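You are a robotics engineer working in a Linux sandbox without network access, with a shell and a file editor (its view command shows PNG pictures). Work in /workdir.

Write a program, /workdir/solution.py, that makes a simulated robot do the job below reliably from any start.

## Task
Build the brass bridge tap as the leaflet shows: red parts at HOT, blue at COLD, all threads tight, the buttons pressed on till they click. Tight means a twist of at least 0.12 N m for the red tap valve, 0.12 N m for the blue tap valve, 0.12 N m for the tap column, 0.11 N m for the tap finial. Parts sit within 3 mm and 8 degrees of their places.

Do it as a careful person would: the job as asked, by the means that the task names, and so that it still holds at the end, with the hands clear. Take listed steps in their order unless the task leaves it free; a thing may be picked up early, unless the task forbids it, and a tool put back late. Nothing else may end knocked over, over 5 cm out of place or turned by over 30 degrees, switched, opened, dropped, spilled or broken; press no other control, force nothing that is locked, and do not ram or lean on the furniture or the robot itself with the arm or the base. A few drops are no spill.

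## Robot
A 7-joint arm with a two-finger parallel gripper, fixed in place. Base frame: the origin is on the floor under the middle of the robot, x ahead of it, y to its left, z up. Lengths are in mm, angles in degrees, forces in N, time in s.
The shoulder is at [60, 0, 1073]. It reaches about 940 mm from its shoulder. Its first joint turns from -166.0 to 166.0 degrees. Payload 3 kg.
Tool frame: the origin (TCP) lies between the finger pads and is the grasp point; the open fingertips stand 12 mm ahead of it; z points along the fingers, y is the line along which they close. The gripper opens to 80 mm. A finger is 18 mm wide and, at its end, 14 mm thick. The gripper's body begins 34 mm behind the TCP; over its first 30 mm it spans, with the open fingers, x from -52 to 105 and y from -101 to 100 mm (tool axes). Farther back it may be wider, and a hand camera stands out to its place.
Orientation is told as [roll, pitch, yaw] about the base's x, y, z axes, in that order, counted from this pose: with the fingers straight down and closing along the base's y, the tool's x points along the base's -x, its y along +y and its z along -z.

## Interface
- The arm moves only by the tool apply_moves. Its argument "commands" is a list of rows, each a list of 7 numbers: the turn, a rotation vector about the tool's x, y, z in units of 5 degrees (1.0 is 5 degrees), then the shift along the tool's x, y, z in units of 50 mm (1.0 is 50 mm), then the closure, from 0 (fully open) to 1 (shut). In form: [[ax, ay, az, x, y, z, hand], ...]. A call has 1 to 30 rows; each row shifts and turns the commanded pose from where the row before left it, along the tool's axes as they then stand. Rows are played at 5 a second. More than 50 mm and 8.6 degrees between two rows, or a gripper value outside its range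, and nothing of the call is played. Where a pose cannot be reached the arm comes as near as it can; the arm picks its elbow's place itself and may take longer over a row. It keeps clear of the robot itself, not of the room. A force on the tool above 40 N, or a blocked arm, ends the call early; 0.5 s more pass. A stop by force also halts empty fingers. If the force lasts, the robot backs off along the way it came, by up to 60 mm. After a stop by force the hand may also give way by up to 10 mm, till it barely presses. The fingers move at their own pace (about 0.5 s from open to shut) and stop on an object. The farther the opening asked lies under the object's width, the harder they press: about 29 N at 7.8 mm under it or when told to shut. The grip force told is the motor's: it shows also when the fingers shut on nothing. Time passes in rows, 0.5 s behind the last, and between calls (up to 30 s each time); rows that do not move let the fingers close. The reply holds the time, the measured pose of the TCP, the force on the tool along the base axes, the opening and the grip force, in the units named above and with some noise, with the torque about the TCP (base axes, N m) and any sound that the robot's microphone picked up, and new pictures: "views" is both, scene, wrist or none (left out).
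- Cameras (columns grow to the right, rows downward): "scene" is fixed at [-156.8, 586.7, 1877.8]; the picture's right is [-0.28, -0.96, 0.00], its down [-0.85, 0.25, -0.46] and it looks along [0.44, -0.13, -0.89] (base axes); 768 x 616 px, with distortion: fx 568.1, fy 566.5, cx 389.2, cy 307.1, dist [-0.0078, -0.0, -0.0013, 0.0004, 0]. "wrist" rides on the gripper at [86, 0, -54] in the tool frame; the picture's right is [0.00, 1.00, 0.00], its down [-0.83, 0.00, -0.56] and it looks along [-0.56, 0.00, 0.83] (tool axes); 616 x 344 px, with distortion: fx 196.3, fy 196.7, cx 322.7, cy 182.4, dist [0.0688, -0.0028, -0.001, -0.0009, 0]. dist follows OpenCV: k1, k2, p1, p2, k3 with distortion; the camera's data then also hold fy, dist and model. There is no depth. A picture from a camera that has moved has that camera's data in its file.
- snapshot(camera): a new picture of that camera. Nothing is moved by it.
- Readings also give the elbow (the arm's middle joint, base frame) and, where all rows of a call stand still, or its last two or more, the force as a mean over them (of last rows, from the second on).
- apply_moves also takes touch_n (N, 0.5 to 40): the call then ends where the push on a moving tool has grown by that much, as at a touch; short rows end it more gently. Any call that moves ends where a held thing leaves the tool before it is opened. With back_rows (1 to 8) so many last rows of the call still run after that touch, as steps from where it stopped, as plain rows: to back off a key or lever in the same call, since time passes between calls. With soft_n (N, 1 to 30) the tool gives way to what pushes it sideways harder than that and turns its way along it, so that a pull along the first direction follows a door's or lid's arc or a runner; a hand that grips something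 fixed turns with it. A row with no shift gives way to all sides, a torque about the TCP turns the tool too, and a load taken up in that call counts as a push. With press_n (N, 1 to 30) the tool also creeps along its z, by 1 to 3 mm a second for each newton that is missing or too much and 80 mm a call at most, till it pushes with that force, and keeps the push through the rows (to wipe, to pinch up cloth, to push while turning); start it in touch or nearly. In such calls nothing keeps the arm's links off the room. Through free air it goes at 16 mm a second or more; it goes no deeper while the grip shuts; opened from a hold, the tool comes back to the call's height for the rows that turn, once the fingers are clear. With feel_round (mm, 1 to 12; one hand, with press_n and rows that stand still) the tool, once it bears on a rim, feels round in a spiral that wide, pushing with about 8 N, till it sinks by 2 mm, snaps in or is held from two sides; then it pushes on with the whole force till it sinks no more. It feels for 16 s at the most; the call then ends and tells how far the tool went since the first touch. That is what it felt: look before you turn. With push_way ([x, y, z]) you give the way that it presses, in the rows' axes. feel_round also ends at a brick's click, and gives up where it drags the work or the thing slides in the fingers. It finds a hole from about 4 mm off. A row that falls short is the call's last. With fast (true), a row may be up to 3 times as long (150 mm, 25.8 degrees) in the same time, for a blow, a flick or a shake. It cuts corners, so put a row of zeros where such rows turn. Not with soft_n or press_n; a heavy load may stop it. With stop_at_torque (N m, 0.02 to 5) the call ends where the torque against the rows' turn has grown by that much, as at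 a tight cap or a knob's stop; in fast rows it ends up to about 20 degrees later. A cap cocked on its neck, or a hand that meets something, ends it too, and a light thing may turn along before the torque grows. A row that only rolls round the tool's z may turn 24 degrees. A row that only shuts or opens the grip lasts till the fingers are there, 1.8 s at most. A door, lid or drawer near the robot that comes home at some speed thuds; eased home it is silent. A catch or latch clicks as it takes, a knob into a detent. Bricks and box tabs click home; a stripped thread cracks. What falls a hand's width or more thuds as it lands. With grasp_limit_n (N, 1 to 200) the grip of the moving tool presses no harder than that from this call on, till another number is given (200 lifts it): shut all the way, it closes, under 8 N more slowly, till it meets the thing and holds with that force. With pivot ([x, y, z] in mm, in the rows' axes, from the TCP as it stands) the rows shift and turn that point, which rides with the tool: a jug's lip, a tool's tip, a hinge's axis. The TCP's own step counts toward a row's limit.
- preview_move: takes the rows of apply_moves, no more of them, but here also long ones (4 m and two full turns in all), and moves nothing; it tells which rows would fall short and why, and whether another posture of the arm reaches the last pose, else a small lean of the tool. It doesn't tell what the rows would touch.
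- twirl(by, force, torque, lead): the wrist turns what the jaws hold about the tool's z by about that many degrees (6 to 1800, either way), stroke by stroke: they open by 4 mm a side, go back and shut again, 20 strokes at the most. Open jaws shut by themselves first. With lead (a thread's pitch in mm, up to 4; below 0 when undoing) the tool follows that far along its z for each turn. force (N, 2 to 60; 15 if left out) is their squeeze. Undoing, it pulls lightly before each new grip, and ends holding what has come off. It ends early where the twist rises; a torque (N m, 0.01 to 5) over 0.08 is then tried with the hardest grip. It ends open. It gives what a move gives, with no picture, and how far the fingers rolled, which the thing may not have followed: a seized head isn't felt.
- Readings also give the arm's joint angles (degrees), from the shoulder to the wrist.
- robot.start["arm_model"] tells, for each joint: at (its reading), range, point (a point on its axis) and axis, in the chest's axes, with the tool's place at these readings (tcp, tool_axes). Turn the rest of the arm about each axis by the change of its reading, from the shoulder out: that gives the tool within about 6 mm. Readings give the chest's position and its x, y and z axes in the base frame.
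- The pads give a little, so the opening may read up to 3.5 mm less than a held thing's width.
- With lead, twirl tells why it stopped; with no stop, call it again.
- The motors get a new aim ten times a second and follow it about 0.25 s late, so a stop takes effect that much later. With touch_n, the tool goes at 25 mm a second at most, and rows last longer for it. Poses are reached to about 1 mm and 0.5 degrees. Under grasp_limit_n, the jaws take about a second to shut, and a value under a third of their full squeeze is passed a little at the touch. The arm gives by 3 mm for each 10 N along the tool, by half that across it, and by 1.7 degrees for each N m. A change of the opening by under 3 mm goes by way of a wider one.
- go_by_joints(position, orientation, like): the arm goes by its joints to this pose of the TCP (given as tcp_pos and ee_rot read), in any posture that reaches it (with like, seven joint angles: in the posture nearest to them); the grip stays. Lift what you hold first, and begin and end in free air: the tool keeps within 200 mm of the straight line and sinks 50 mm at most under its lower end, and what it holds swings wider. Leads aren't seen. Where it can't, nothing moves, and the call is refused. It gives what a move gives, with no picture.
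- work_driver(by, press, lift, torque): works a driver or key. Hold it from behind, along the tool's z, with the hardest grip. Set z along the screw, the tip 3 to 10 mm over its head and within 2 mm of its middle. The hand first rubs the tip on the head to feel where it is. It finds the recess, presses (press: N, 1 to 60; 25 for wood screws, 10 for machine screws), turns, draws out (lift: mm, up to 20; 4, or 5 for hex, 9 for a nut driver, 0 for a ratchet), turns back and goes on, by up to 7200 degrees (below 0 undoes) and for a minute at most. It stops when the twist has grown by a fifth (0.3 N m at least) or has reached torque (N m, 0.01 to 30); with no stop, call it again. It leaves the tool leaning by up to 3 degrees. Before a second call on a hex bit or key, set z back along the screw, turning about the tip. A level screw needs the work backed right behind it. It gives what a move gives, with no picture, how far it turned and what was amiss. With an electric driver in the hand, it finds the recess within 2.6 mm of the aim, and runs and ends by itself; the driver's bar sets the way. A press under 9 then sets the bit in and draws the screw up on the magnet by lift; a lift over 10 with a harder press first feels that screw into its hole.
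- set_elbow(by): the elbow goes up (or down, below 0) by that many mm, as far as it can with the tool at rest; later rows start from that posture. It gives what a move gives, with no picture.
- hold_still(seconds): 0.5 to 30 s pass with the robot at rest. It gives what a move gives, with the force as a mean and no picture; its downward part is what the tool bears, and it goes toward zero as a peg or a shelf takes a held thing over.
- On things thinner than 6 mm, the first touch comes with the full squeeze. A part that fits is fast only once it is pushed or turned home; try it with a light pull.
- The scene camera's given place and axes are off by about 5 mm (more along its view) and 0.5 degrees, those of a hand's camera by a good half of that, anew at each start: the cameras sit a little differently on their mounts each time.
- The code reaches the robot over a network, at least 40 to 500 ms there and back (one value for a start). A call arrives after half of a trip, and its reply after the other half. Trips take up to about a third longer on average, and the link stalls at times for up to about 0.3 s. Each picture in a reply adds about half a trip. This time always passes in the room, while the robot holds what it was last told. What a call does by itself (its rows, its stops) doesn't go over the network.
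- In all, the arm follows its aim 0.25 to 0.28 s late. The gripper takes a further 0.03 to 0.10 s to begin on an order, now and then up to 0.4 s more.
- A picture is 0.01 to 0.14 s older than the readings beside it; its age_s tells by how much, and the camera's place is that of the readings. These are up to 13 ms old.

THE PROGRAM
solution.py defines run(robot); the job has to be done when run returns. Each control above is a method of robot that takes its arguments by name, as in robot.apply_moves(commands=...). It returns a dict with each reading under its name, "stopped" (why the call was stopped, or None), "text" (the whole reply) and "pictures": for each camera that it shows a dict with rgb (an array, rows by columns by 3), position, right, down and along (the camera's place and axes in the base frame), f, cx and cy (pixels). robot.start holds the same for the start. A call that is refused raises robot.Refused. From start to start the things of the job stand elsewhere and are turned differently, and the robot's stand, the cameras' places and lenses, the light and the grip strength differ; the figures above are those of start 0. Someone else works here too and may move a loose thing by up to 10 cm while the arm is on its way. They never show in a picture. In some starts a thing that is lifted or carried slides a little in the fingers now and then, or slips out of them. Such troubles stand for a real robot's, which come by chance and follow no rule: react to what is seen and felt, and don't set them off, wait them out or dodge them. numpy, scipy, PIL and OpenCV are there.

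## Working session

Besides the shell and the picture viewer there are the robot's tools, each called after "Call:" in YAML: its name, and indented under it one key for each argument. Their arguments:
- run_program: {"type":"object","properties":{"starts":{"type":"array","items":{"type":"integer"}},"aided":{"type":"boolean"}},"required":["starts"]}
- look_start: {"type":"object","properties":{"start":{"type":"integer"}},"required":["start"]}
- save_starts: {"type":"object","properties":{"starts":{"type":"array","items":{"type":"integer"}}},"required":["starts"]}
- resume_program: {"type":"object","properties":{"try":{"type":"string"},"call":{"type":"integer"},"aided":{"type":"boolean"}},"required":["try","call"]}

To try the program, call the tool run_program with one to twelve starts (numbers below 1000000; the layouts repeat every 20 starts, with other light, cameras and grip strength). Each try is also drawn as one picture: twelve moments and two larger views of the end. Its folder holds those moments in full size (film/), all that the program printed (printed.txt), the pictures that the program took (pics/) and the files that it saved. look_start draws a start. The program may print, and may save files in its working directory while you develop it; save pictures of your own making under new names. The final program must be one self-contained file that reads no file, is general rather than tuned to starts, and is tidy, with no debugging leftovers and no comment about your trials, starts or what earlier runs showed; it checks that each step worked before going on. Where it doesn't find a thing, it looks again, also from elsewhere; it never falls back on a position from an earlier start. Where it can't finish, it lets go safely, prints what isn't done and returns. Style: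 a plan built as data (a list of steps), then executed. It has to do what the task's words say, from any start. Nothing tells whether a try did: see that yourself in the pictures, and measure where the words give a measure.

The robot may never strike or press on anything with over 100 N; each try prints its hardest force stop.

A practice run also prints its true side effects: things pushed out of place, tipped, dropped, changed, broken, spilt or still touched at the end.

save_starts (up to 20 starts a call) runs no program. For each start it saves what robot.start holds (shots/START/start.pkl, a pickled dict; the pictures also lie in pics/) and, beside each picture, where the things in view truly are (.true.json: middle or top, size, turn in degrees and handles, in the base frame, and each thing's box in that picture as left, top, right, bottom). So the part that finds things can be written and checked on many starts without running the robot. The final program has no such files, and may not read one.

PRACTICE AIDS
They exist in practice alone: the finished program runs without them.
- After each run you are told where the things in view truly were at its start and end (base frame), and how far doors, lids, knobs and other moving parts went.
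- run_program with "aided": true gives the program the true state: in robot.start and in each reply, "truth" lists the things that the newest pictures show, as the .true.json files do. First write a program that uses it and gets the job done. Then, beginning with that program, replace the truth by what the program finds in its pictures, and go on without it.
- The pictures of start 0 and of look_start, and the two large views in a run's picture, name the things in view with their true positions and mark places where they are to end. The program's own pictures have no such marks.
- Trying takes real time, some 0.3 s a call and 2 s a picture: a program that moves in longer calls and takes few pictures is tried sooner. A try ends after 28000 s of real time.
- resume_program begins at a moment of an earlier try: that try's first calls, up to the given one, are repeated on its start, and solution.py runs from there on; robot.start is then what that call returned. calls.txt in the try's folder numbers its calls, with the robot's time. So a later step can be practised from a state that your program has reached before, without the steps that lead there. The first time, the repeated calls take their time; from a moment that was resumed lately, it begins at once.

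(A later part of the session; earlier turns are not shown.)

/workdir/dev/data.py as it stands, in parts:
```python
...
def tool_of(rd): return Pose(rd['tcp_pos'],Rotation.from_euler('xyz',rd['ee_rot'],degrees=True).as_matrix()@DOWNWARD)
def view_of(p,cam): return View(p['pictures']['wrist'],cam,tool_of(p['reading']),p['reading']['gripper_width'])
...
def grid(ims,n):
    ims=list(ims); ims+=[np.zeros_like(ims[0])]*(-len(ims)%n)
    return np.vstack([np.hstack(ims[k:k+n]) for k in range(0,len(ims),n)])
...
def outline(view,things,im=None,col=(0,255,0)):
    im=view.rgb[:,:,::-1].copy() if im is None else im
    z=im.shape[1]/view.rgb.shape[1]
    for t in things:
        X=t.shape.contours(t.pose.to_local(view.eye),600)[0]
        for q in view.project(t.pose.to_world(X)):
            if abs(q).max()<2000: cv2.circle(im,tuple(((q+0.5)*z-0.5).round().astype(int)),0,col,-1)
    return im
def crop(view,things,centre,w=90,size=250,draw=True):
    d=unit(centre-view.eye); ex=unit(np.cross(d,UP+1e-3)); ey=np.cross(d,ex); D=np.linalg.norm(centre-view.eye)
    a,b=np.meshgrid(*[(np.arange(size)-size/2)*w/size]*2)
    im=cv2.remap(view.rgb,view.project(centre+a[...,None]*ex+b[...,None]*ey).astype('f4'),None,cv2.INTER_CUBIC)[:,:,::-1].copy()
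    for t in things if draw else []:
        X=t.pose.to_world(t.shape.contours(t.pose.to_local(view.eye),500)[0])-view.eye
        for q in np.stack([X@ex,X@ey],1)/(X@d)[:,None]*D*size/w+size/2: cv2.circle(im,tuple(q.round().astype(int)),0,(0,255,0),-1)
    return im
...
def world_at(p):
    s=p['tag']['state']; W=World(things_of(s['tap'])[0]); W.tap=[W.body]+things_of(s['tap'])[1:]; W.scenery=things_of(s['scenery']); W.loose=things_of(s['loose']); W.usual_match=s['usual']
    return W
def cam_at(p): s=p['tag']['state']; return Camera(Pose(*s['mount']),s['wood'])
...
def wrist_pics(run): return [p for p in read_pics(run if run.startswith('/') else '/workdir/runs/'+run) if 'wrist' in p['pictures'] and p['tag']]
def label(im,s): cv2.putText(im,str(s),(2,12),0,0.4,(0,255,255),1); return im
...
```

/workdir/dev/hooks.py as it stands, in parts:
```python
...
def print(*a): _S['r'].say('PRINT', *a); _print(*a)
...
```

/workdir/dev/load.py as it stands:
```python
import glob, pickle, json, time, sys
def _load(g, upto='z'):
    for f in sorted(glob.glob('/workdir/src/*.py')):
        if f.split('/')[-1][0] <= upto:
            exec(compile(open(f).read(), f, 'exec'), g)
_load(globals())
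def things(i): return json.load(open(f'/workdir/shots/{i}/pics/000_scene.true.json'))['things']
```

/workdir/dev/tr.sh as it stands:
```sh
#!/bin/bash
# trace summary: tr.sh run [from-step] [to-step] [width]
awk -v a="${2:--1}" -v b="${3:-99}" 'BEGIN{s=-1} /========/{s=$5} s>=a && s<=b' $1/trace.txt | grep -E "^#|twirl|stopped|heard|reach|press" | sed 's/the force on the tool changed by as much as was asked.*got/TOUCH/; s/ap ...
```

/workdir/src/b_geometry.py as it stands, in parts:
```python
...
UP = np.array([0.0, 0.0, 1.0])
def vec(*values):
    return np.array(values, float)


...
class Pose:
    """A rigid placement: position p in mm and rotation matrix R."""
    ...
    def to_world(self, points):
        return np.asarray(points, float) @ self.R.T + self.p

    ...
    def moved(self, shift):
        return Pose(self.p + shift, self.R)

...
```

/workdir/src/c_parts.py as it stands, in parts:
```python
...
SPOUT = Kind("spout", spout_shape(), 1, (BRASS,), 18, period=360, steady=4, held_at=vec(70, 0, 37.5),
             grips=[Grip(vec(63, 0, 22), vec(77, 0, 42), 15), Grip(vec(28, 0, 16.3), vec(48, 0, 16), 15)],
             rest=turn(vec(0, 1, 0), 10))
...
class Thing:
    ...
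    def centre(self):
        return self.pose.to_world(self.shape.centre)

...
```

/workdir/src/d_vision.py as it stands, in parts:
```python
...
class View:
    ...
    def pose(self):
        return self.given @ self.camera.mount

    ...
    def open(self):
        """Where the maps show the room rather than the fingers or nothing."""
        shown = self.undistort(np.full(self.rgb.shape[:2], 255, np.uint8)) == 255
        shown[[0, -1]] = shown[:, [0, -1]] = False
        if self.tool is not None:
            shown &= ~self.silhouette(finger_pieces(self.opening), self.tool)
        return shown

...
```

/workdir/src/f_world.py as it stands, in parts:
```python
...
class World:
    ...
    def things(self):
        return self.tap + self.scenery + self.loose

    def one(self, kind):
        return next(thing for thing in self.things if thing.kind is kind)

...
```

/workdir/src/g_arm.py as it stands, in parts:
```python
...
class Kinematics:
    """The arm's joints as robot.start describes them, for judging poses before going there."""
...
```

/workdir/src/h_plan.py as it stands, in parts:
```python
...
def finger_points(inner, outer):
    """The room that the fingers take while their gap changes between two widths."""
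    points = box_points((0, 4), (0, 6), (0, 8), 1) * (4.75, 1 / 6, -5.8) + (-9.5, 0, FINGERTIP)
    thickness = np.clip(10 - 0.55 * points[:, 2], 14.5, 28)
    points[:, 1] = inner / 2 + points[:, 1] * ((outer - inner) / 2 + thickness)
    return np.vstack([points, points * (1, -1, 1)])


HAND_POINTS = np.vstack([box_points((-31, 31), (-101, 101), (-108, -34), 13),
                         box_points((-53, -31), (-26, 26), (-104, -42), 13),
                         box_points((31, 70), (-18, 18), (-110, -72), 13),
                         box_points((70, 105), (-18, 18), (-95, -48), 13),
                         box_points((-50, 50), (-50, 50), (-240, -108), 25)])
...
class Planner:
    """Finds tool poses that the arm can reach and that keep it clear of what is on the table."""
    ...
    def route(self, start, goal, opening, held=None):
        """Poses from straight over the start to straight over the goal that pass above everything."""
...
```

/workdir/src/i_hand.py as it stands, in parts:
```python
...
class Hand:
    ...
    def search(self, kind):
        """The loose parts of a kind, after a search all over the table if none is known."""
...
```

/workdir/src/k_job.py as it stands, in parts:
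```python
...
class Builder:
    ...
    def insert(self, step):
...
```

```bash
cd /workdir && awk '$1+0>=162 && $1+0<=173' runs/016_start70/trace.txt | cut -c1-260; echo; grep -h -B3 "slipped out" runs/01[1-6]*/trace.txt | grep -v "^#.*\(track\|measure\)" | cut -c1-200 | grep -v "^--" | awk '/slipped/{print prev; print} {prev=$0}' | cut -c1-190; grep -h -A3 "> unwind" runs/016_start46/trace.txt | head -12 | cut -c1-250
```

```text
162 apply_ comma=9 t=381.6 p=[46.6,497.8,990.0] r=[-17.6,9.8,-148.0] F=[-0.6,-0.6,-0.4] T=[0.02,-0.02,0.05] w=79.9 g=0.0
163 snapshot {'camera': 'wrist'} 
164 apply_ comma=5 t=383.9 p=[41.8,614.2,1015.0] r=[0.3,-0.1,-146.2] F=[-0.3,-0.4,0.2] T=[0.01,0.03,0.01] w=79.9 g=0.0
165 snapshot {'camera': 'wrist'} 
166 apply_ comma=7 t=388.8 p=[19.7,597.7,960.3] r=[0.1,0.3,-110.1] F=[-0.6,0.2,0.5] T=[-0.01,0.0,-0.03] w=40.3 g=0.0
167 apply_ comma=4 touch=4 t=390.5 p=[19.5,600.2,939.2] r=[-0.4,-0.2,-110.3] F=[0.2,-0.4,-1.0] T=[-0.02,-0.01,0.02] w=40.3 g=0.1
168 apply_ comma=3 touch=4 t=391.9 p=[20.5,599.6,932.1] r=[0.1,-0.2,-110.3] F=[0.1,0.0,0.1] T=[0.0,-0.01,0.0] w=40.3 g=0.0
169 apply_ comma=2 t=393.3 p=[20.5,599.4,932.0] r=[0.1,0.3,-110.3] F=[-0.3,-0.9,0.5] T=[-0.01,-0.02,0.02] w=21.3 g=25.6 mean force: [0.08, 0.23, 0.29]
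170 apply_ comma=5 t=395.1 p=[20.4,599.5,976.3] r=[0.1,0.3,-110.4] F=[0.4,0.1,-0.5] T=[0.04,-0.01,0.03] w=0.0 g=20.1
171 apply_ comma=5 t=397.5 p=[60.2,619.4,1085.1] r=[-10.4,17.0,-117.4] F=[0.0,-0.8,-0.8] T=[0.04,0.0,-0.03] w=80.0 g=0.1 heard: thud
172 snapshot {'camera': 'wrist'} 
173 apply_ comma=8 t=400.4 p=[-103.3,604.5,1080.8] r=[0.5,0.1,-86.2] F=[-0.4,-0.1,-0.4] T=[-0.01,-0.01,-0.04] w=80.0 g=0.0

112 apply_ comma=2 t=284.3 p=[450.9,507.2,989.1] r=[0.1,-0.2,33.2] F=[-0.9,-0.3,0.9] T=[0.06,-0.05,0.0] w=0.0 g=17.4 stopped in row 2: the held thing left the tool; the commanded pose is now
# PRINT blue valve at COLD: the blue valve slipped out of the fingers
130 apply_ comma=17 t=357.6 p=[267.3,663.0,1093.5] r=[0.1,-0.4,46.3] F=[5.7,-0.7,-0.5] T=[0.1,0.45,0.04] w=0.0 g=22.4 stopped in row 8: the held thing left the tool; the commanded pose is no
# PRINT blue valve at COLD: the blue valve slipped out of the fingers
41 apply_ comma=5 t=120.7 p=[498.4,579.0,966.2] r=[-10.9,3.5,49.3] F=[0.0,0.1,1.1] T=[0.05,0.02,0.03] w=0.0 g=30.2 stopped in row 4: the held thing left the tool; the commanded pose is now t
# PRINT seat at HOT: the spout slipped out of the fingers
73 apply_ comma=5 t=206.3 p=[461.1,620.2,969.3] r=[-10.6,2.8,28.2] F=[0.2,0.2,1.5] T=[0.04,0.01,0.01] w=0.0 g=32.6 stopped in row 4: the held thing left the tool; the commanded pose is now t
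# PRINT seat at COLD: the spout slipped out of the fingers
393 apply_ comma=5 t=1659.6 p=[635.7,287.2,987.1] r=[-0.7,-10.6,81.6] F=[0.2,-0.1,0.3] T=[-0.01,-0.02,-0.06] w=0.0 g=29.2
# PRINT spout at the middle post: the spout slipped out of the fingers
184 apply_ comma=5 t=512.9 p=[342.7,442.0,974.9] r=[-0.2,0.8,76.6] F=[0.4,0.9,-1.2] T=[0.01,-0.02,0.01] w=0.2 g=30.8
# PRINT blue valve at COLD: the blue valve slipped out of the fingers
158 apply_ comma=5 t=526.2 p=[337.3,346.2,968.6] r=[0.2,-0.4,67.2] F=[0.0,1.3,-0.1] T=[0.01,-0.03,-0.03] w=0.2 g=22.1 stopped in row 5: the held thing left the tool; the commanded pose is no
# PRINT cover at COLD: the cover slipped out of the fingers
139 apply_ comma=5 t=356.9 p=[266.6,762.4,976.7] r=[0.0,0.2,-160.7] F=[-0.8,0.4,-0.6] T=[0.0,-0.03,0.01] w=0.0 g=24.1
# PRINT blue valve at COLD: the blue valve slipped out of the fingers
348 apply_ comma=5 t=821.6 p=[115.3,539.7,1048.9] r=[0.0,0.3,106.6] F=[-0.2,0.5,0.5] T=[-0.04,0.03,0.01] w=0.0 g=24.1
# PRINT column at the middle post: the column slipped out of the fingers
170 apply_ comma=5 t=395.1 p=[20.4,599.5,976.3] r=[0.1,0.3,-110.4] F=[0.4,0.1,-0.5] T=[0.04,-0.01,0.03] w=0.0 g=20.1
# PRINT red valve at HOT: the red valve slipped out of the fingers
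# > unwind [63.7, 10.3, 50.1, 91.0, -6.4, 100.5, 5.1]
13 apply_ comma=4 t=18.2 p=[-90.3,436.7,1239.4] r=[0.0,18.0,109.2] F=[0.3,0.6,-0.6] T=[-0.02,-0.03,0.03] w=79.9 g=0.1
14 go_by_ posit=[296.6680474966622, 394.4467458277703, 1240.0] orien=[0.0, 0.0, 104.0362434679265] like=[59.04470946493424, -17.75135639254371, 0.0, 112.85661443762949, -0.004689854709308679, 84.89167003638512, -44.99438400368209] t=20.1 p=[297.4,394
# < unwind [58.5, -17.5, 0.3, 112.6, 0.3, 85.3, -45.4] cpu=0.1
--
# > unwind [111.5, 7.3, -48.9, 120.2, 6.4, 55.0, 23.2]
37 apply_ comma=7 t=106.1 p=[263.7,410.8,1248.2] r=[-0.2,-0.2,36.0] F=[-0.5,-0.8,-0.4] T=[0.04,-0.01,-0.01] w=80.0 g=0.0
38 go_by_ posit=[298.59563010531724, 393.2837719696131, 1243.9] orien=[0.0, 0.0, 103.7558376052437] like=[58.7643284752088, -17.664148176879046, 0.0, 112.19984077020119, -0.004647521769517434, 85.46123549025941, -44.994411497135744] t=109.1 p=[297.8,
# < unwind [58.4, -17.7, 0.4, 112.3, 0.0, 85.4, -45.0] cpu=0.1
--
# > unwind [30.1, 38.0, 59.1, 104.7, -38.3, 51.8, -175.3]
159 apply_ comma=10 t=401.6 p=[126.1,456.0,1245.2] r=[-0.1,7.9,-80.2] F=[0.2,1.8,-0.7] T=[0.0,0.0,0.04] w=79.9 g=0.0
```

```bash
cd /workdir && python - <<'E'
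import sys; sys.path.insert(0,'/workdir/dev')
from data import *
A=wrist_pics('016_start70'); ims=[label(p['pictures']['wrist']['rgb'][:,:,::-1].copy(),p['n']) for p in A if p['n'] in (163,165,172,174)]
cv2.imwrite('tmp/a.png',grid(ims,2))
E
sed -n '/^24 /,/^50 /p' runs/016_start70/trace.txt | grep "^#" | cut -c1-200 | head -20
```

```text
# < feel_height 904.2 cpu=0.2
# < calibrate 0.43 body c=[251.1,585.,949.2] tilt=0 m=0.50 err=[1.1,0.,0.2] truetilt=0 mount=[2.5,0.9,-2.] cpu=5.5
# < survey missing=[] spots=549 cpu=91.9
# > carry_out ======== 0 seat at HOT t=79.9 cpu=95
# > unwind [103.0, 0.7, -48.7, 122.1, -5.0, 38.3, 14.8]
# < unwind [70.3, -17.7, 1.4, 112.2, 0.4, 85.4, -45.2] cpu=0.2
# < inspect spout c=[538.,446.4,946.8] tilt=4 m=0.33 err=[1.,0.4,-1.2] truetilt=4 cpu=9.6
# > shift spout
# > pick spout cost=0.0 open=29 lean=5
# < pick held p=[-74.4,0.,27.1] tilt=[0.,-9.,0.] w=15.3 cpu=0.2
# > put_down 
# < measure_held held p=[-74.3,0.,25.9] tilt=[-0.,-9.6,0.] cpu=1.1
```

View /workdir/tmp/a.png

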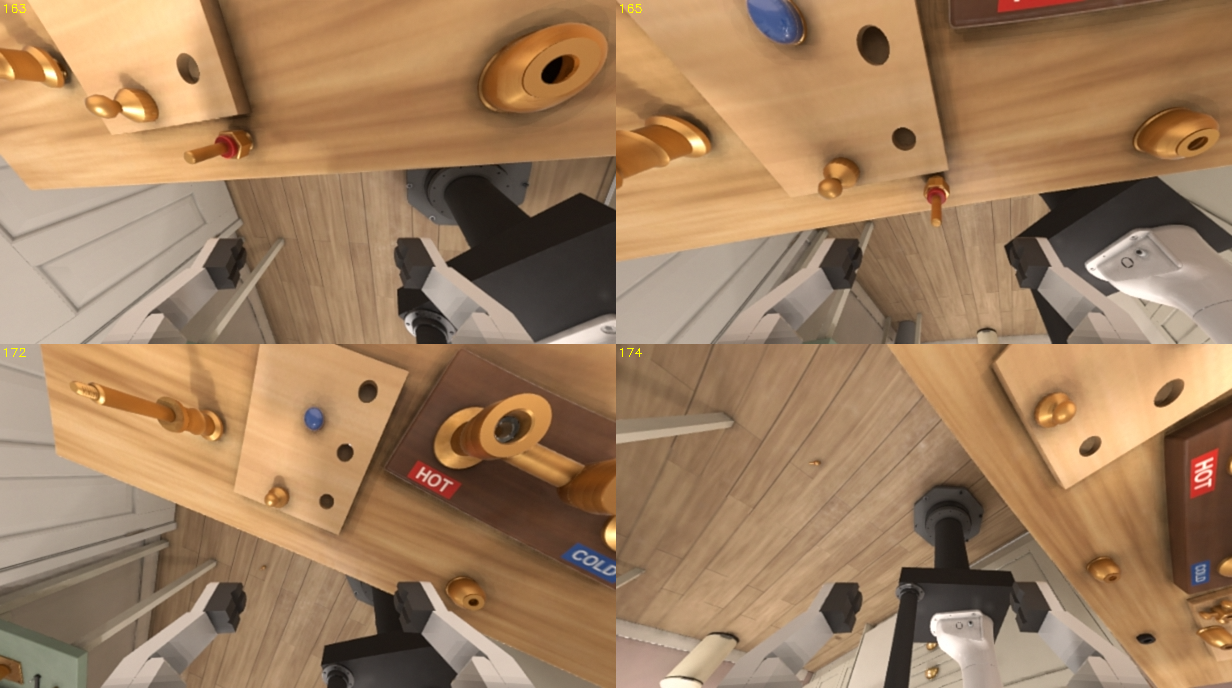

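```bash
cd /workdir && grep -n "spout\|====" runs/016_start41/trace.txt | grep -v "track_tap" | grep -v "====" | head -24 | cut -c1-170; bash dev/tr.sh runs/016_start41 12 12 170 | grep -v "track_tap True" | sed -n 1,44p
```

```text
490:# < inspect spout c=[342.4,338.4,923.2] tilt=96 m=0.38 err=[0.4,-0.6,-0.8] truetilt=93 cpu=5.2
491:# > shift spout
492:# > pick spout cost=30.7 open=29 lean=5
507:# < put_down spout c=[408.9,301.2,935.7] tilt=89 m=0.50 err=[-4.1,0.2,6.7] truetilt=97 cpu=8.1
512:# < inspect spout c=[412.9,301.2,927.9] tilt=100 m=0.39 err=[-0.1,0.2,-1.1] truetilt=97 cpu=4.3
513:# > shift spout
514:# > pick spout cost=30.7 open=29 lean=9
528:# < put_down spout c=[424.5,284.1,935.5] tilt=89 m=0.50 err=[-4.5,-0.9,6.5] truetilt=97 cpu=6.3
533:# < inspect spout c=[429.4,285.8,927.4] tilt=100 m=0.36 err=[0.4,0.8,-1.6] truetilt=97 cpu=4.1
534:# > shift spout
535:# > pick spout cost=30.7 open=29 lean=8
549:# < put_down spout c=[424.6,284.5,935.] tilt=89 m=0.50 err=[-4.4,-0.5,6.] truetilt=97 cpu=5.8
554:# < inspect spout c=[428.9,285.5,927.3] tilt=100 m=0.35 err=[-0.1,0.5,-1.7] truetilt=97 cpu=3.3
555:# > shift spout
556:# > pick spout cost=30.6 open=29 lean=8
570:# < put_down spout c=[424.7,284.4,935.8] tilt=89 m=0.50 err=[-3.3,-0.6,6.8] truetilt=97 cpu=8.0
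575:# < inspect spout c=[428.7,285.,927.5] tilt=100 m=0.37 err=[0.7,-0.,-1.5] truetilt=97 cpu=3.8
576:# > shift spout
577:# > pick spout cost=30.7 open=29 lean=8
591:# < put_down spout c=[424.3,284.4,935.7] tilt=89 m=0.50 err=[-3.7,-0.6,6.7] truetilt=97 cpu=6.0
596:# < inspect spout c=[428.3,285.3,927.3] tilt=100 m=0.36 err=[0.3,0.3,-1.7] truetilt=97 cpu=3.8
597:# > shift spout
598:# > pick spout cost=30.7 open=29 lean=8
612:# < put_down spout c=[424.7,285.3,934.5] tilt=89 m=0.50 err=[-3.3,-0.7,5.5] truetilt=97 cpu=7.4
# > carry_out ======== 12 spout at the middle post t=877.9 cpu=192
# < inspect spout c=[342.4,338.4,923.2] tilt=96 m=0.38 err=[0.4,-0.6,-0.8] truetilt=93 cpu=5.2
# > shift spout
# > pick spout cost=30.7 open=29 lean=5
# < pick held p=[-66.2,-39.3,6.8] tilt=[-52.6,-75.1,0.] w=15.0
# > put_down 
# < measure_held held p=[-66.5,-39.3,5.5] tilt=[-52.7,-75.2,0.] cpu=1.8
346 n=9 touch=2.5 t=914.3 p=[406.9,299.1,943.7] F=[0.8,-0.9,-1.8] T=[-0.03,-0.03,-0.02] w=15.0 g=33.3 stopped in row 9: TOUCH
# < put_down spout c=[408.9,301.2,935.7] tilt=89 m=0.50 err=[-4.1,0.2,6.7] truetilt=97 cpu=8.1
# < inspect spout c=[412.9,301.2,927.9] tilt=100 m=0.39 err=[-0.1,0.2,-1.1] truetilt=97 cpu=4.3
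# > shift spout
# > pick spout cost=30.7 open=29 lean=9
# < pick held p=[-66.5,-39.,3.9] tilt=[-52.6,-75.1,0.] w=15.1
# > put_down 
# < measure_held held p=[-67.4,-39.,1.1] tilt=[-53.2,-75.8,0.] cpu=1.4
360 n=9 touch=2.5 t=949.3 p=[423.7,281.8,940.3] F=[-1.0,0.0,-2.3] T=[-0.05,0.0,-0.01] w=15.1 g=33.3 stopped in row 9: TOUCH
# < put_down spout c=[424.5,284.1,935.5] tilt=89 m=0.50 err=[-4.5,-0.9,6.5] truetilt=97 cpu=6.3
# < inspect spout c=[429.4,285.8,927.4] tilt=100 m=0.36 err=[0.4,0.8,-1.6] truetilt=97 cpu=4.1
# > shift spout
# > pick spout cost=30.7 open=29 lean=8
# < pick held p=[-66.4,-39.,3.6] tilt=[-52.6,-75.1,0.] w=14.8
# > put_down 
# < measure_held held p=[-67.1,-39.,1.] tilt=[-53.1,-75.8,0.] cpu=1.3
374 n=9 touch=2.5 t=983.9 p=[423.5,282.4,939.7] F=[0.2,-0.7,-1.1] T=[-0.07,-0.01,0.0] w=14.8 g=33.2 stopped in row 9: TOUCH
# < put_down spout c=[424.6,284.5,935.] tilt=89 m=0.50 err=[-4.4,-0.5,6.] truetilt=97 cpu=5.8
# < inspect spout c=[428.9,285.5,927.3] tilt=100 m=0.35 err=[-0.1,0.5,-1.7] truetilt=97 cpu=3.3
# > shift spout
# > pick spout cost=30.6 open=29 lean=8
# < pick held p=[-65.9,-39.,3.1] tilt=[-52.6,-75.1,0.] w=14.7
# > put_down 
# < measure_held held p=[-66.7,-39.,1.3] tilt=[-52.6,-75.1,0.] cpu=1.7
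388 n=9 touch=2.5 t=1019.2 p=[423.1,282.4,939.6] F=[-0.3,-1.1,-1.1] T=[0.0,0.04,0.04] w=14.7 g=33.1 stopped in row 9: TOUCH
# < put_down spout c=[424.7,284.4,935.8] tilt=89 m=0.50 err=[-3.3,-0.6,6.8] truetilt=97 cpu=8.0
# < inspect spout c=[428.7,285.,927.5] tilt=100 m=0.37 err=[0.7,-0.,-1.5] truetilt=97 cpu=3.8
# > shift spout
# > pick spout cost=30.7 open=29 lean=8
# < pick held p=[-66.7,-39.,4.] tilt=[-52.6,-75.1,0.] w=15.0
# > put_down 
# < measure_held held p=[-67.1,-39.,1.9] tilt=[-52.7,-75.3,0.] cpu=1.4
402 n=9 touch=2.5 t=1052.4 p=[423.1,282.3,940.3] F=[0.0,0.7,-1.7] T=[-0.07,0.0,-0.01] w=15.0 g=33.2 stopped in row 9: TOUCH
# < put_down spout c=[424.3,284.4,935.7] tilt=89 m=0.50 err=[-3.7,-0.6,6.7] truetilt=97 cpu=6.0
# < inspect spout c=[428.3,285.3,927.3] tilt=100 m=0.36 err=[0.3,0.3,-1.7] truetilt=97 cpu=3.8
# > shift spout
# > pick spout cost=30.7 open=29 lean=8
```

```bash
cd /workdir && python - <<'E'
import sys; sys.path.insert(0,'/workdir/dev')
from data import *
A=wrist_pics('016_start41'); last=None; ims=[]
for p in A[:140]:
    u=[u for u in p['truth'] or [] if u['name']=='swan spout']
    if u and (last is None or np.linalg.norm(np.array(u[0]['centre'])-last)>2):
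        last=np.array(u[0]['centre']); print(p['n'],p['tag']['step'],p['tag']['by'][:2],u[0]['centre'],u[0]['tilt'],u[0]['yaw'])
        if len(ims)<3: ims.append(label(crop(view_of(p,cam_at(p)),[],last,260,330,False),p['n']))
cv2.imwrite('tmp/a.png',grid(ims,3))
for i in range(20): print(i,[(u['tilt'],u['centre'][2]) for u in things(i) if u['name']=='swan spout'],end='; ')
E
grep -A6 "> pick spout" runs/016_start65/trace.txt | grep -v "^#" | head -5 | cut -c1-220
```

```text
4 None ['sweep', 'survey'] [316.0, 327.0, 944.0] 3 42.0
315 11 ['inspect', 'fetch'] [342.0, 339.0, 924.0] 93 -126.0
344 12 ['put_down', 'shift'] [342.0, 338.0, 969.0] 93 -124.0
350 12 ['inspect', 'fetch'] [413.0, 301.0, 929.0] 97 177.0
358 12 ['put_down', 'shift'] [413.0, 301.0, 974.0] 97 177.0
364 12 ['inspect', 'fetch'] [429.0, 285.0, 929.0] 97 176.0
372 12 ['put_down', 'shift'] [430.0, 286.0, 974.0] 98 178.0
378 12 ['inspect', 'fetch'] [429.0, 285.0, 929.0] 97 177.0
386 12 ['put_down', 'shift'] [428.0, 286.0, 975.0] 97 175.0
392 12 ['inspect', 'fetch'] [428.0, 285.0, 929.0] 97 177.0
400 12 ['put_down', 'shift'] [428.0, 286.0, 974.0] 97 178.0
406 12 ['inspect', 'fetch'] [428.0, 285.0, 929.0] 97 176.0
414 12 ['put_down', 'shift'] [428.0, 286.0, 975.0] 97 177.0
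420 12 ['inspect', 'make_room'] [428.0, 286.0, 929.0] 97 177.0
447 12 ['put_down', 'shift'] [428.0, 287.0, 974.0] 97 179.0
453 12 ['inspect', 'fetch'] [427.0, 284.0, 929.0] 97 177.0
461 12 ['put_down', 'shift'] [427.0, 284.0, 975.0] 97 178.0
467 12 ['inspect', 'fetch'] [427.0, 285.0, 929.0] 97 178.0
475 12 ['put_down', 'shift'] [427.0, 286.0, 974.0] 97 179.0
481 12 ['inspect', 'fetch'] [427.0, 285.0, 929.0] 97 177.0
489 12 ['put_down', 'shift'] [427.0, 285.0, 974.0] 97 179.0
495 12 ['inspect', 'fetch'] [426.0, 285.0, 929.0] 97 178.0
503 12 ['put_down', 'shift'] [426.0, 285.0, 974.0] 97 179.0
509 12 ['inspect', 'fetch'] [427.0, 285.0, 929.0] 97 178.0
517 12 ['put_down', 'shift'] [428.0, 285.0, 975.0] 97 178.0
523 12 ['inspect', 'fetch'] [426.0, 285.0, 929.0] 97 178.0
531 12 ['put_down', 'shift'] [426.0, 284.0, 975.0] 97 179.0
537 12 ['inspect', 'fetch'] [427.0, 285.0, 929.0] 97 177.0
545 12 ['put_down', 'shift'] [427.0, 285.0, 974.0] 97 179.0
551 12 ['inspect', 'fetch'] [426.0, 285.0, 929.0] 97 177.0
559 12 ['put_down', 'shift'] [426.0, 284.0, 975.0] 97 178.0
565 12 ['inspect', 'fetch'] [426.0, 285.0, 929.0] 97 178.0
574 12 ['put_down', 'shift'] [426.0, 285.0, 974.0] 98 179.0
580 12 ['inspect', 'fetch'] [426.0, 285.0, 929.0] 97 178.0
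588 12 ['put_down', 'shift'] [426.0, 286.0, 974.0] 97 179.0
594 12 ['inspect', 'fetch'] [427.0, 285.0, 929.0] 97 177.0
602 12 ['put_down', 'shift'] [428.0, 286.0, 975.0] 98 180.0
608 12 ['inspect', 'fetch'] [426.0, 284.0, 929.0] 97 178.0
617 12 ['put_down', 'shift'] [426.0, 284.0, 974.0] 97 179.0
623 12 ['inspect', 'fetch'] [425.0, 285.0, 929.0] 97 177.0
631 12 ['put_down', 'shift'] [426.0, 286.0, 974.0] 97 179.0
637 12 ['inspect', 'fetch'] [426.0, 285.0, 929.0] 97 177.0
0 [(4, 948.0)]; 1 [(3, 944.0)]; 2 [(4, 948.0)]; 3 [(10, 929.0)]; 4 [(4, 948.0)]; 5 [(10, 929.0)]; 6 [(4, 948.0)]; 7 [(10, 929.0)]; 8 [(4, 948.0)]; 9 [(10, 929.0)]; 10 [(4, 948.0)]; 11 [(4, 935.0)]; 12 [(4, 948.0)]; 13 [(10, 929.0)]; 14 [(10, 929.0)]; 15 [(10, 929.0)]; 16 [(10, 929.0)]; 17 [(3, 943.0)]; 18 [(4, 948.0)]; 19 [(4, 948.0)]; 362 apply_ comma=5 t=1009.7 p=[824.7,27.5,961.8] r=[0.0,10.6,-63.1] F=[0.5,0.4,0.3] T=[-0.01,0.0,-0.02] w=29.4 g=0.0
363 apply_ comma=4 touch=4 t=1011.6 p=[824.2,33.3,939.7] r=[-0.2,10.1,-62.6] F=[-0.6,0.4,0.9] T=[-0.03,0.0,0.0] w=29.4 g=0.1
364 apply_ comma=4 touch=4 t=1013.2 p=[823.5,31.2,931.3] r=[-0.2,10.6,-63.1] F=[0.0,0.1,0.0] T=[0.04,0.01,-0.02] w=29.4 g=0.1
365 apply_ comma=2 t=1014.6 p=[823.5,31.1,931.3] r=[-0.2,10.7,-63.1] F=[-0.4,-0.6,0.2] T=[0.05,0.05,-0.03] w=15.1 g=45.4 mean force: [-0.06, -0.17, 0.18]
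366 apply_ comma=5 t=1016.5 p=[823.6,31.6,977.0] r=[-0.2,10.5,-63.1] F=[-0.5,-0.6,-2.2] T=[-0.1,-0.02,-0.04] w=15.1 g=44.8
```

View /workdir/tmp/a.png

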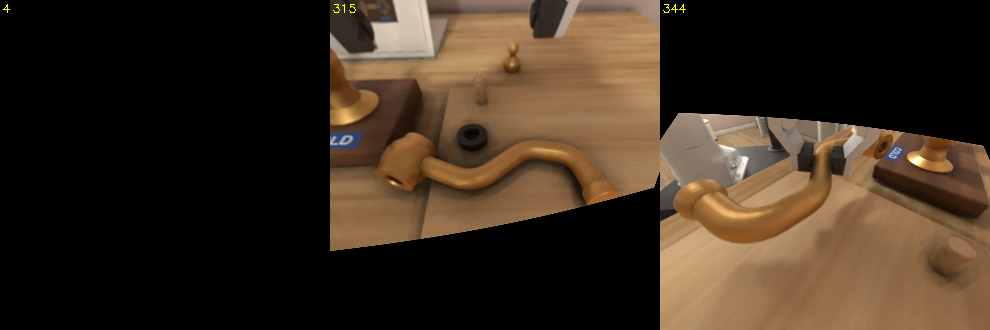

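```bash
cd /workdir && sed -n '/======== 11/,/^317 /p' runs/016_start41/trace.txt | sed 's/apply_ comma/n/; s/ r=\[[^]]*\]//' | cut -c1-150 | tail -22; python - <<'E'
import sys; sys.path.insert(0,'/workdir/dev')
from data import *
A=wrist_pics('016_start41'); print([(p['n'],[u['tilt'] for u in p['truth'] or [] if u['name']=='swan spout']) for p in A if 270<p['n']<318])
E
```

```text
# > carry_out ======== 11 seal at the middle post t=813.3 cpu=180
303 n=14 t=819.4 p=[161.5,402.4,980.7] F=[0.1,-0.3,0.1] T=[0.01,0.0,-0.02] w=79.8 g=0.0
304 snapshot {'camera': 'wrist'} 
305 n=7 t=821.9 p=[213.0,338.5,973.8] F=[-0.1,0.4,-0.2] T=[-0.05,-0.03,0.01] w=79.8 g=0.1
306 snapshot {'camera': 'wrist'} 
# < inspect seal c=[211.9,348.7,908.2] tilt=0 m=0.16 err=[15.9,-80.3,0.2] truetilt=0 cpu=2.4
# > pick seal cost=3.4 open=41.6 lean=0
307 n=4 t=825.6 p=[212.1,348.6,970.1] F=[-0.5,0.2,-0.4] T=[-0.02,0.0,0.03] w=41.9 g=0.0
308 n=4 touch=6 t=827.3 p=[212.0,348.9,948.6] F=[1.2,-0.2,0.5] T=[-0.02,0.0,0.02] w=41.9 g=0.1
309 n=4 touch=4 t=829.0 p=[211.8,349.2,926.9] F=[0.8,-0.8,-0.3] T=[-0.02,0.01,-0.03] w=41.9 g=0.0
310 n=4 touch=4 t=830.5 p=[211.7,348.0,919.0] F=[0.0,0.0,0.2] T=[0.01,-0.03,-0.01] w=41.9 g=0.1
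311 n=2 t=831.9 p=[211.6,348.2,918.7] F=[-0.4,0.2,0.3] T=[-0.01,-0.02,-0.02] w=0.0 g=25.8 mean force: [-0.09, 0.14, -0.19]
312 n=2 t=833.2 p=[211.6,348.2,918.7] F=[0.2,0.1,0.6] T=[-0.02,0.02,-0.02] w=41.8 g=0.1 mean force: [0.17, -0.16, -0.07]
# PRINT seal at the middle post: the fingers closed to 0 mm on the seal
313 n=4 t=836.0 p=[210.9,348.6,970.7] F=[0.1,0.7,-0.4] T=[0.04,-0.03,0.01] w=79.6 g=0.0
314 n=12 t=839.1 p=[348.1,370.9,1008.5] F=[-0.2,0.4,-0.3] T=[0.04,-0.04,-0.01] w=79.6 g=0.0
315 snapshot {'camera': 'wrist'} 
316 n=11 t=842.5 p=[356.1,368.7,986.3] F=[0.0,0.3,-0.6] T=[-0.02,0.02,0.03] w=79.6 g=0.1
317 snapshot {'camera': 'wrist'} 
[(275, [3]), (283, [3]), (285, [3]), (294, [3]), (302, [3]), (304, [3]), (306, [3]), (315, [93]), (317, [93])]
```

```bash
cd /workdir && python - <<'E'
import sys; sys.path.insert(0,'/workdir/dev')
from data import *
A=wrist_pics('016_start41'); ims=[]
for p in A:
    if p['n'] in (304,306,315):
        W=world_at(p); print(p['n'],[(u['name'][-5:],u['centre'],u['tilt']) for u in p['truth'] if 'spout' in u['name']],'| believed',[(t.kind.name,t.centre.round().tolist(),round(t.pose.tilt)) for t in W.loose])
        v=view_of(p,cam_at(p)); ims.append(label(outline(v,W.loose),p['n']))
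        if p['n']==306: W6=W; t6=v.tool
        if p['n']==315: t15=v.tool
st=pickle.load(open('runs/016_start41/start.pkl','rb')); P=Planner(Kinematics(st),W6)
a=Pose((211.6,348.2,918.7),t6.R); R=P.route(a,t15,80); S=cKDTree(W6.one(SPOUT).surface); pts=np.vstack([HAND_POINTS,finger_points(80,80)])
print([(int(q.p[2]),int(S.query(q.to_world(pts))[0].min())) for q in R[::3]])
ims.append(label(cv2.resize(crop(view_of(A[3],cam_at(A[20])),[],vec(316,327,944),260,344,False),(616,344)),'survey'))
cv2.imwrite('tmp/a.png',grid(ims,2))
E
```

```text
304 [(' seal', [211.0, 349.0, 908.0], 0), ('spout', [316.0, 327.0, 944.0], 3), (' seal', [351.0, 377.0, 920.0], 0)] | believed [('spout', [317.0, 326.0, 941.0], 1), ('seal', [212.0, 348.0, 908.0], 0), ('seal', [352.0, 377.0, 920.0], 0), ('finial', [499.0, 449.0, 921.0], 0)]
306 [(' seal', [196.0, 429.0, 908.0], 0), ('spout', [316.0, 327.0, 944.0], 3), (' seal', [351.0, 377.0, 920.0], 0)] | believed [('spout', [317.0, 326.0, 941.0], 1), ('seal', [212.0, 348.0, 908.0], 0), ('seal', [352.0, 377.0, 920.0], 0), ('finial', [499.0, 449.0, 921.0], 0)]
315 [(' seal', [196.0, 429.0, 908.0], 0), ('spout', [342.0, 339.0, 924.0], 93), (' seal', [351.0, 377.0, 920.0], 0)] | believed [('spout', [317.0, 326.0, 941.0], 1), ('seal', [352.0, 377.0, 920.0], 0), ('finial', [499.0, 449.0, 921.0], 0), ('seal', [212.0, 349.0, 908.0], 0)]
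[(970, 16), (976, 24), (975, 24), (983, 20), (990, 24), (982, 23), (995, 37), (1008, 55)]
```

View /workdir/tmp/a.png

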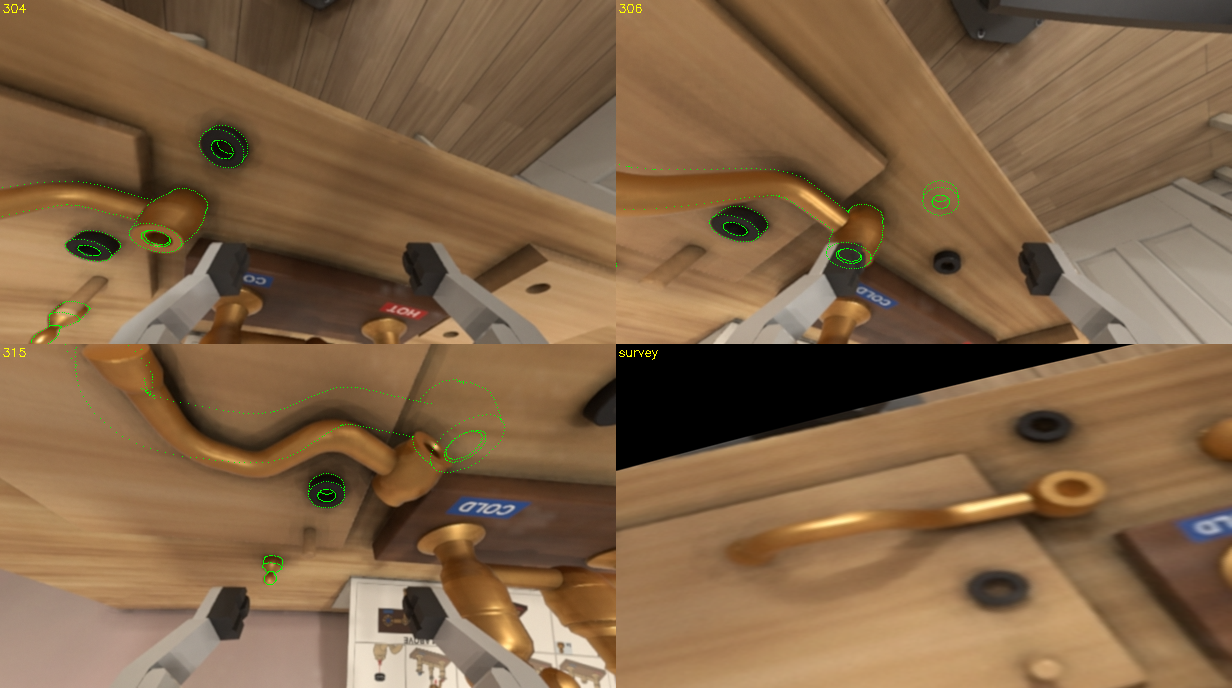

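```bash
cd /workdir && python - <<'E'
import sys; sys.path.insert(0,'/workdir/dev')
from data import *
p=[p for p in wrist_pics('016_start41') if p['n']==306][0]; W=world_at(p); S=cKDTree(W.one(SPOUT).surface)
import re
l=[l for l in open('runs/016_start41/trace.txt') if l.startswith('312 ')][0]; t=tool_of(dict(tcp_pos=eval(re.search(r' p=(\S+)',l)[1]),ee_rot=eval(re.search(r' r=(\S+)',l)[1])))
print([(w,round(S.query(t.moved(dz*UP).to_world(np.vstack([HAND_POINTS,finger_points(w,w)])))[0].min(),1)) for w,dz in ((42,0),(60,3),(80,12))])
E
bash dev/tr.sh runs/016_start55 5 5 150 | grep -v "track_tap True" | head -40; bash dev/tr.sh runs/016_start55 14 14 330 | grep -E "twirl|PRINT|gauge|lower|retake|pick " | sed 's/p=\[[-0-9.]*,[-0-9.]*,/z=[/; s/ F=.*g=[0-9.]*//; s/by=1800 force=16 torqu=0.2 lead=1.0//' | cut -c1-190 | awk 'NR<14 || NR%3==0' | head -24
```

```text
[(42, np.float64(8.2)), (60, np.float64(2.4)), (80, np.float64(0.7))]
# > carry_out ======== 5 cover at COLD t=470.5 cpu=130
# < inspect cover c=[543.3,401.8,917.7] tilt=0 m=0.20 err=[1.3,0.8,-5.3] truetilt=24 cpu=3.5
# > pick cover cost=3.0 open=44 lean=0
# < pick held p=[0.1,0.,19.7] tilt=[0.,0.,0.] w=34.3
# < measure_held held p=[0.1,-0.,14.4] tilt=[0.,0.,0.]
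168 n=25 touch=5 t=500.0 p=[435.1,413.0,1031.5] F=[1.4,0.7,0.2] T=[0.0,-0.01,0.0] w=34.3 g=23.5 stopped in row 15: TOUCH
169 n=10 press=5 feel_=3 t=517.1 p=[434.0,414.5,1031.3] F=[0.0,-0.1,0.1] T=[0.03,0.02,-0.03] w=34.1 g=23.9  the tool went since the first touch: [-1.4
# < lower False foot=112.8
# PRINT cover at COLD: the arm cannot bring it to its post like this
# > put_down 
# < measure_held held p=[0.1,-0.,9.3] tilt=[0.,0.,0.]
174 n=9 touch=2.5 t=527.8 p=[490.7,275.2,931.1] F=[0.1,0.2,0.7] T=[0.0,-0.01,0.03] w=34.1 g=23.9 stopped in row 9: TOUCH
# < put_down cover c=[490.2,274.3,935.2] tilt=12 m=0.50 err=[1.2,1.3,6.2] truetilt=0 cpu=1.5
# < gauge cover at COLD dz=-13.3 yaw=0.0 tilt=8 views=2
# > retake cover at COLD
# PRINT cover at COLD: it cannot be gripped on its post
# < gauge cover at COLD dz=-11.9 yaw=0.0 tilt=8 views=2
# > retake cover at COLD
# PRINT cover at COLD: it cannot be gripped on its post
# < gauge cover at COLD None views=2 cpu=1.0
# > look_about [434.7,413.,1007.7]
# < look_about [] cpu=1.6
# < inspect cover c=[489.2,272.3,929.7] tilt=0 m=0.51 err=[0.2,-0.7,0.7] truetilt=0 cpu=2.0
# > pick cover cost=0.0 open=49 lean=0
# < pick held p=[-0.2,0.,19.5] tilt=[0.,0.,0.] w=34.6
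# < measure_held held p=[-0.2,0.,19.] tilt=[0.,0.,0.]
205 n=25 touch=5 t=584.7 p=[434.9,412.1,1013.5] F=[-0.6,0.1,0.7] T=[0.03,-0.02,0.02] w=34.6 g=24.4 stopped in row 24: TOUCH
# < lower True foot=90.4
# < gauge cover at COLD dz=0.4 yaw=0.0 tilt=0 views=1
# > pick finial cost=0.7 open=39.4 lean=0
# < pick held z=[15.2] tilt=[0.,0.,0.] w=25.2
# < lower True foot=208.9
428 twirl  t=1194.6 z=[1124.3]  fingers rolled: 1040.0 strokes: 7
429 twirl  t=1254.5 z=[1122.1]  fingers rolled: 900.0 strokes: 6
430 twirl  t=1326.9 z=[1120.4]  fingers rolled: 779.0 strokes: 7
431 twirl  t=1392.6 z=[1120.1]  fingers rolled: 660.0 strokes: 9
432 twirl  t=1456.4 z=[1120.0]  fingers rolled: 720.0 strokes: 7
433 twirl  t=1530.3 z=[1119.8]  fingers rolled: 676.0 strokes: 8
# PRINT finial at the middle post: it does not get tight
# < gauge finial at the middle post dz=1.8 yaw=0.0 tilt=0 views=2
# > retake finial at the middle post
# < lower False foot=201.8
446 twirl  t=1675.6 z=[1121.2]  fingers rolled: 720.0 strokes: 7
449 twirl  t=1884.0 z=[1121.9]  fingers rolled: 1030.0 strokes: 7
# < gauge finial at the middle post dz=1.4 yaw=0.0 tilt=0 views=2
463 twirl  t=2032.1 z=[1120.8]  fingers rolled: 660.0 strokes: 6
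466 twirl  t=2234.6 z=[1117.7]  fingers rolled: 900.0 strokes: 6
# < gauge handle at HOT dz=-0.2 yaw=2.3 tilt=0 views=2 cpu=1.0
# < gauge blue button at COLD dz=0.1 yaw=0.0 tilt=0 views=2
```

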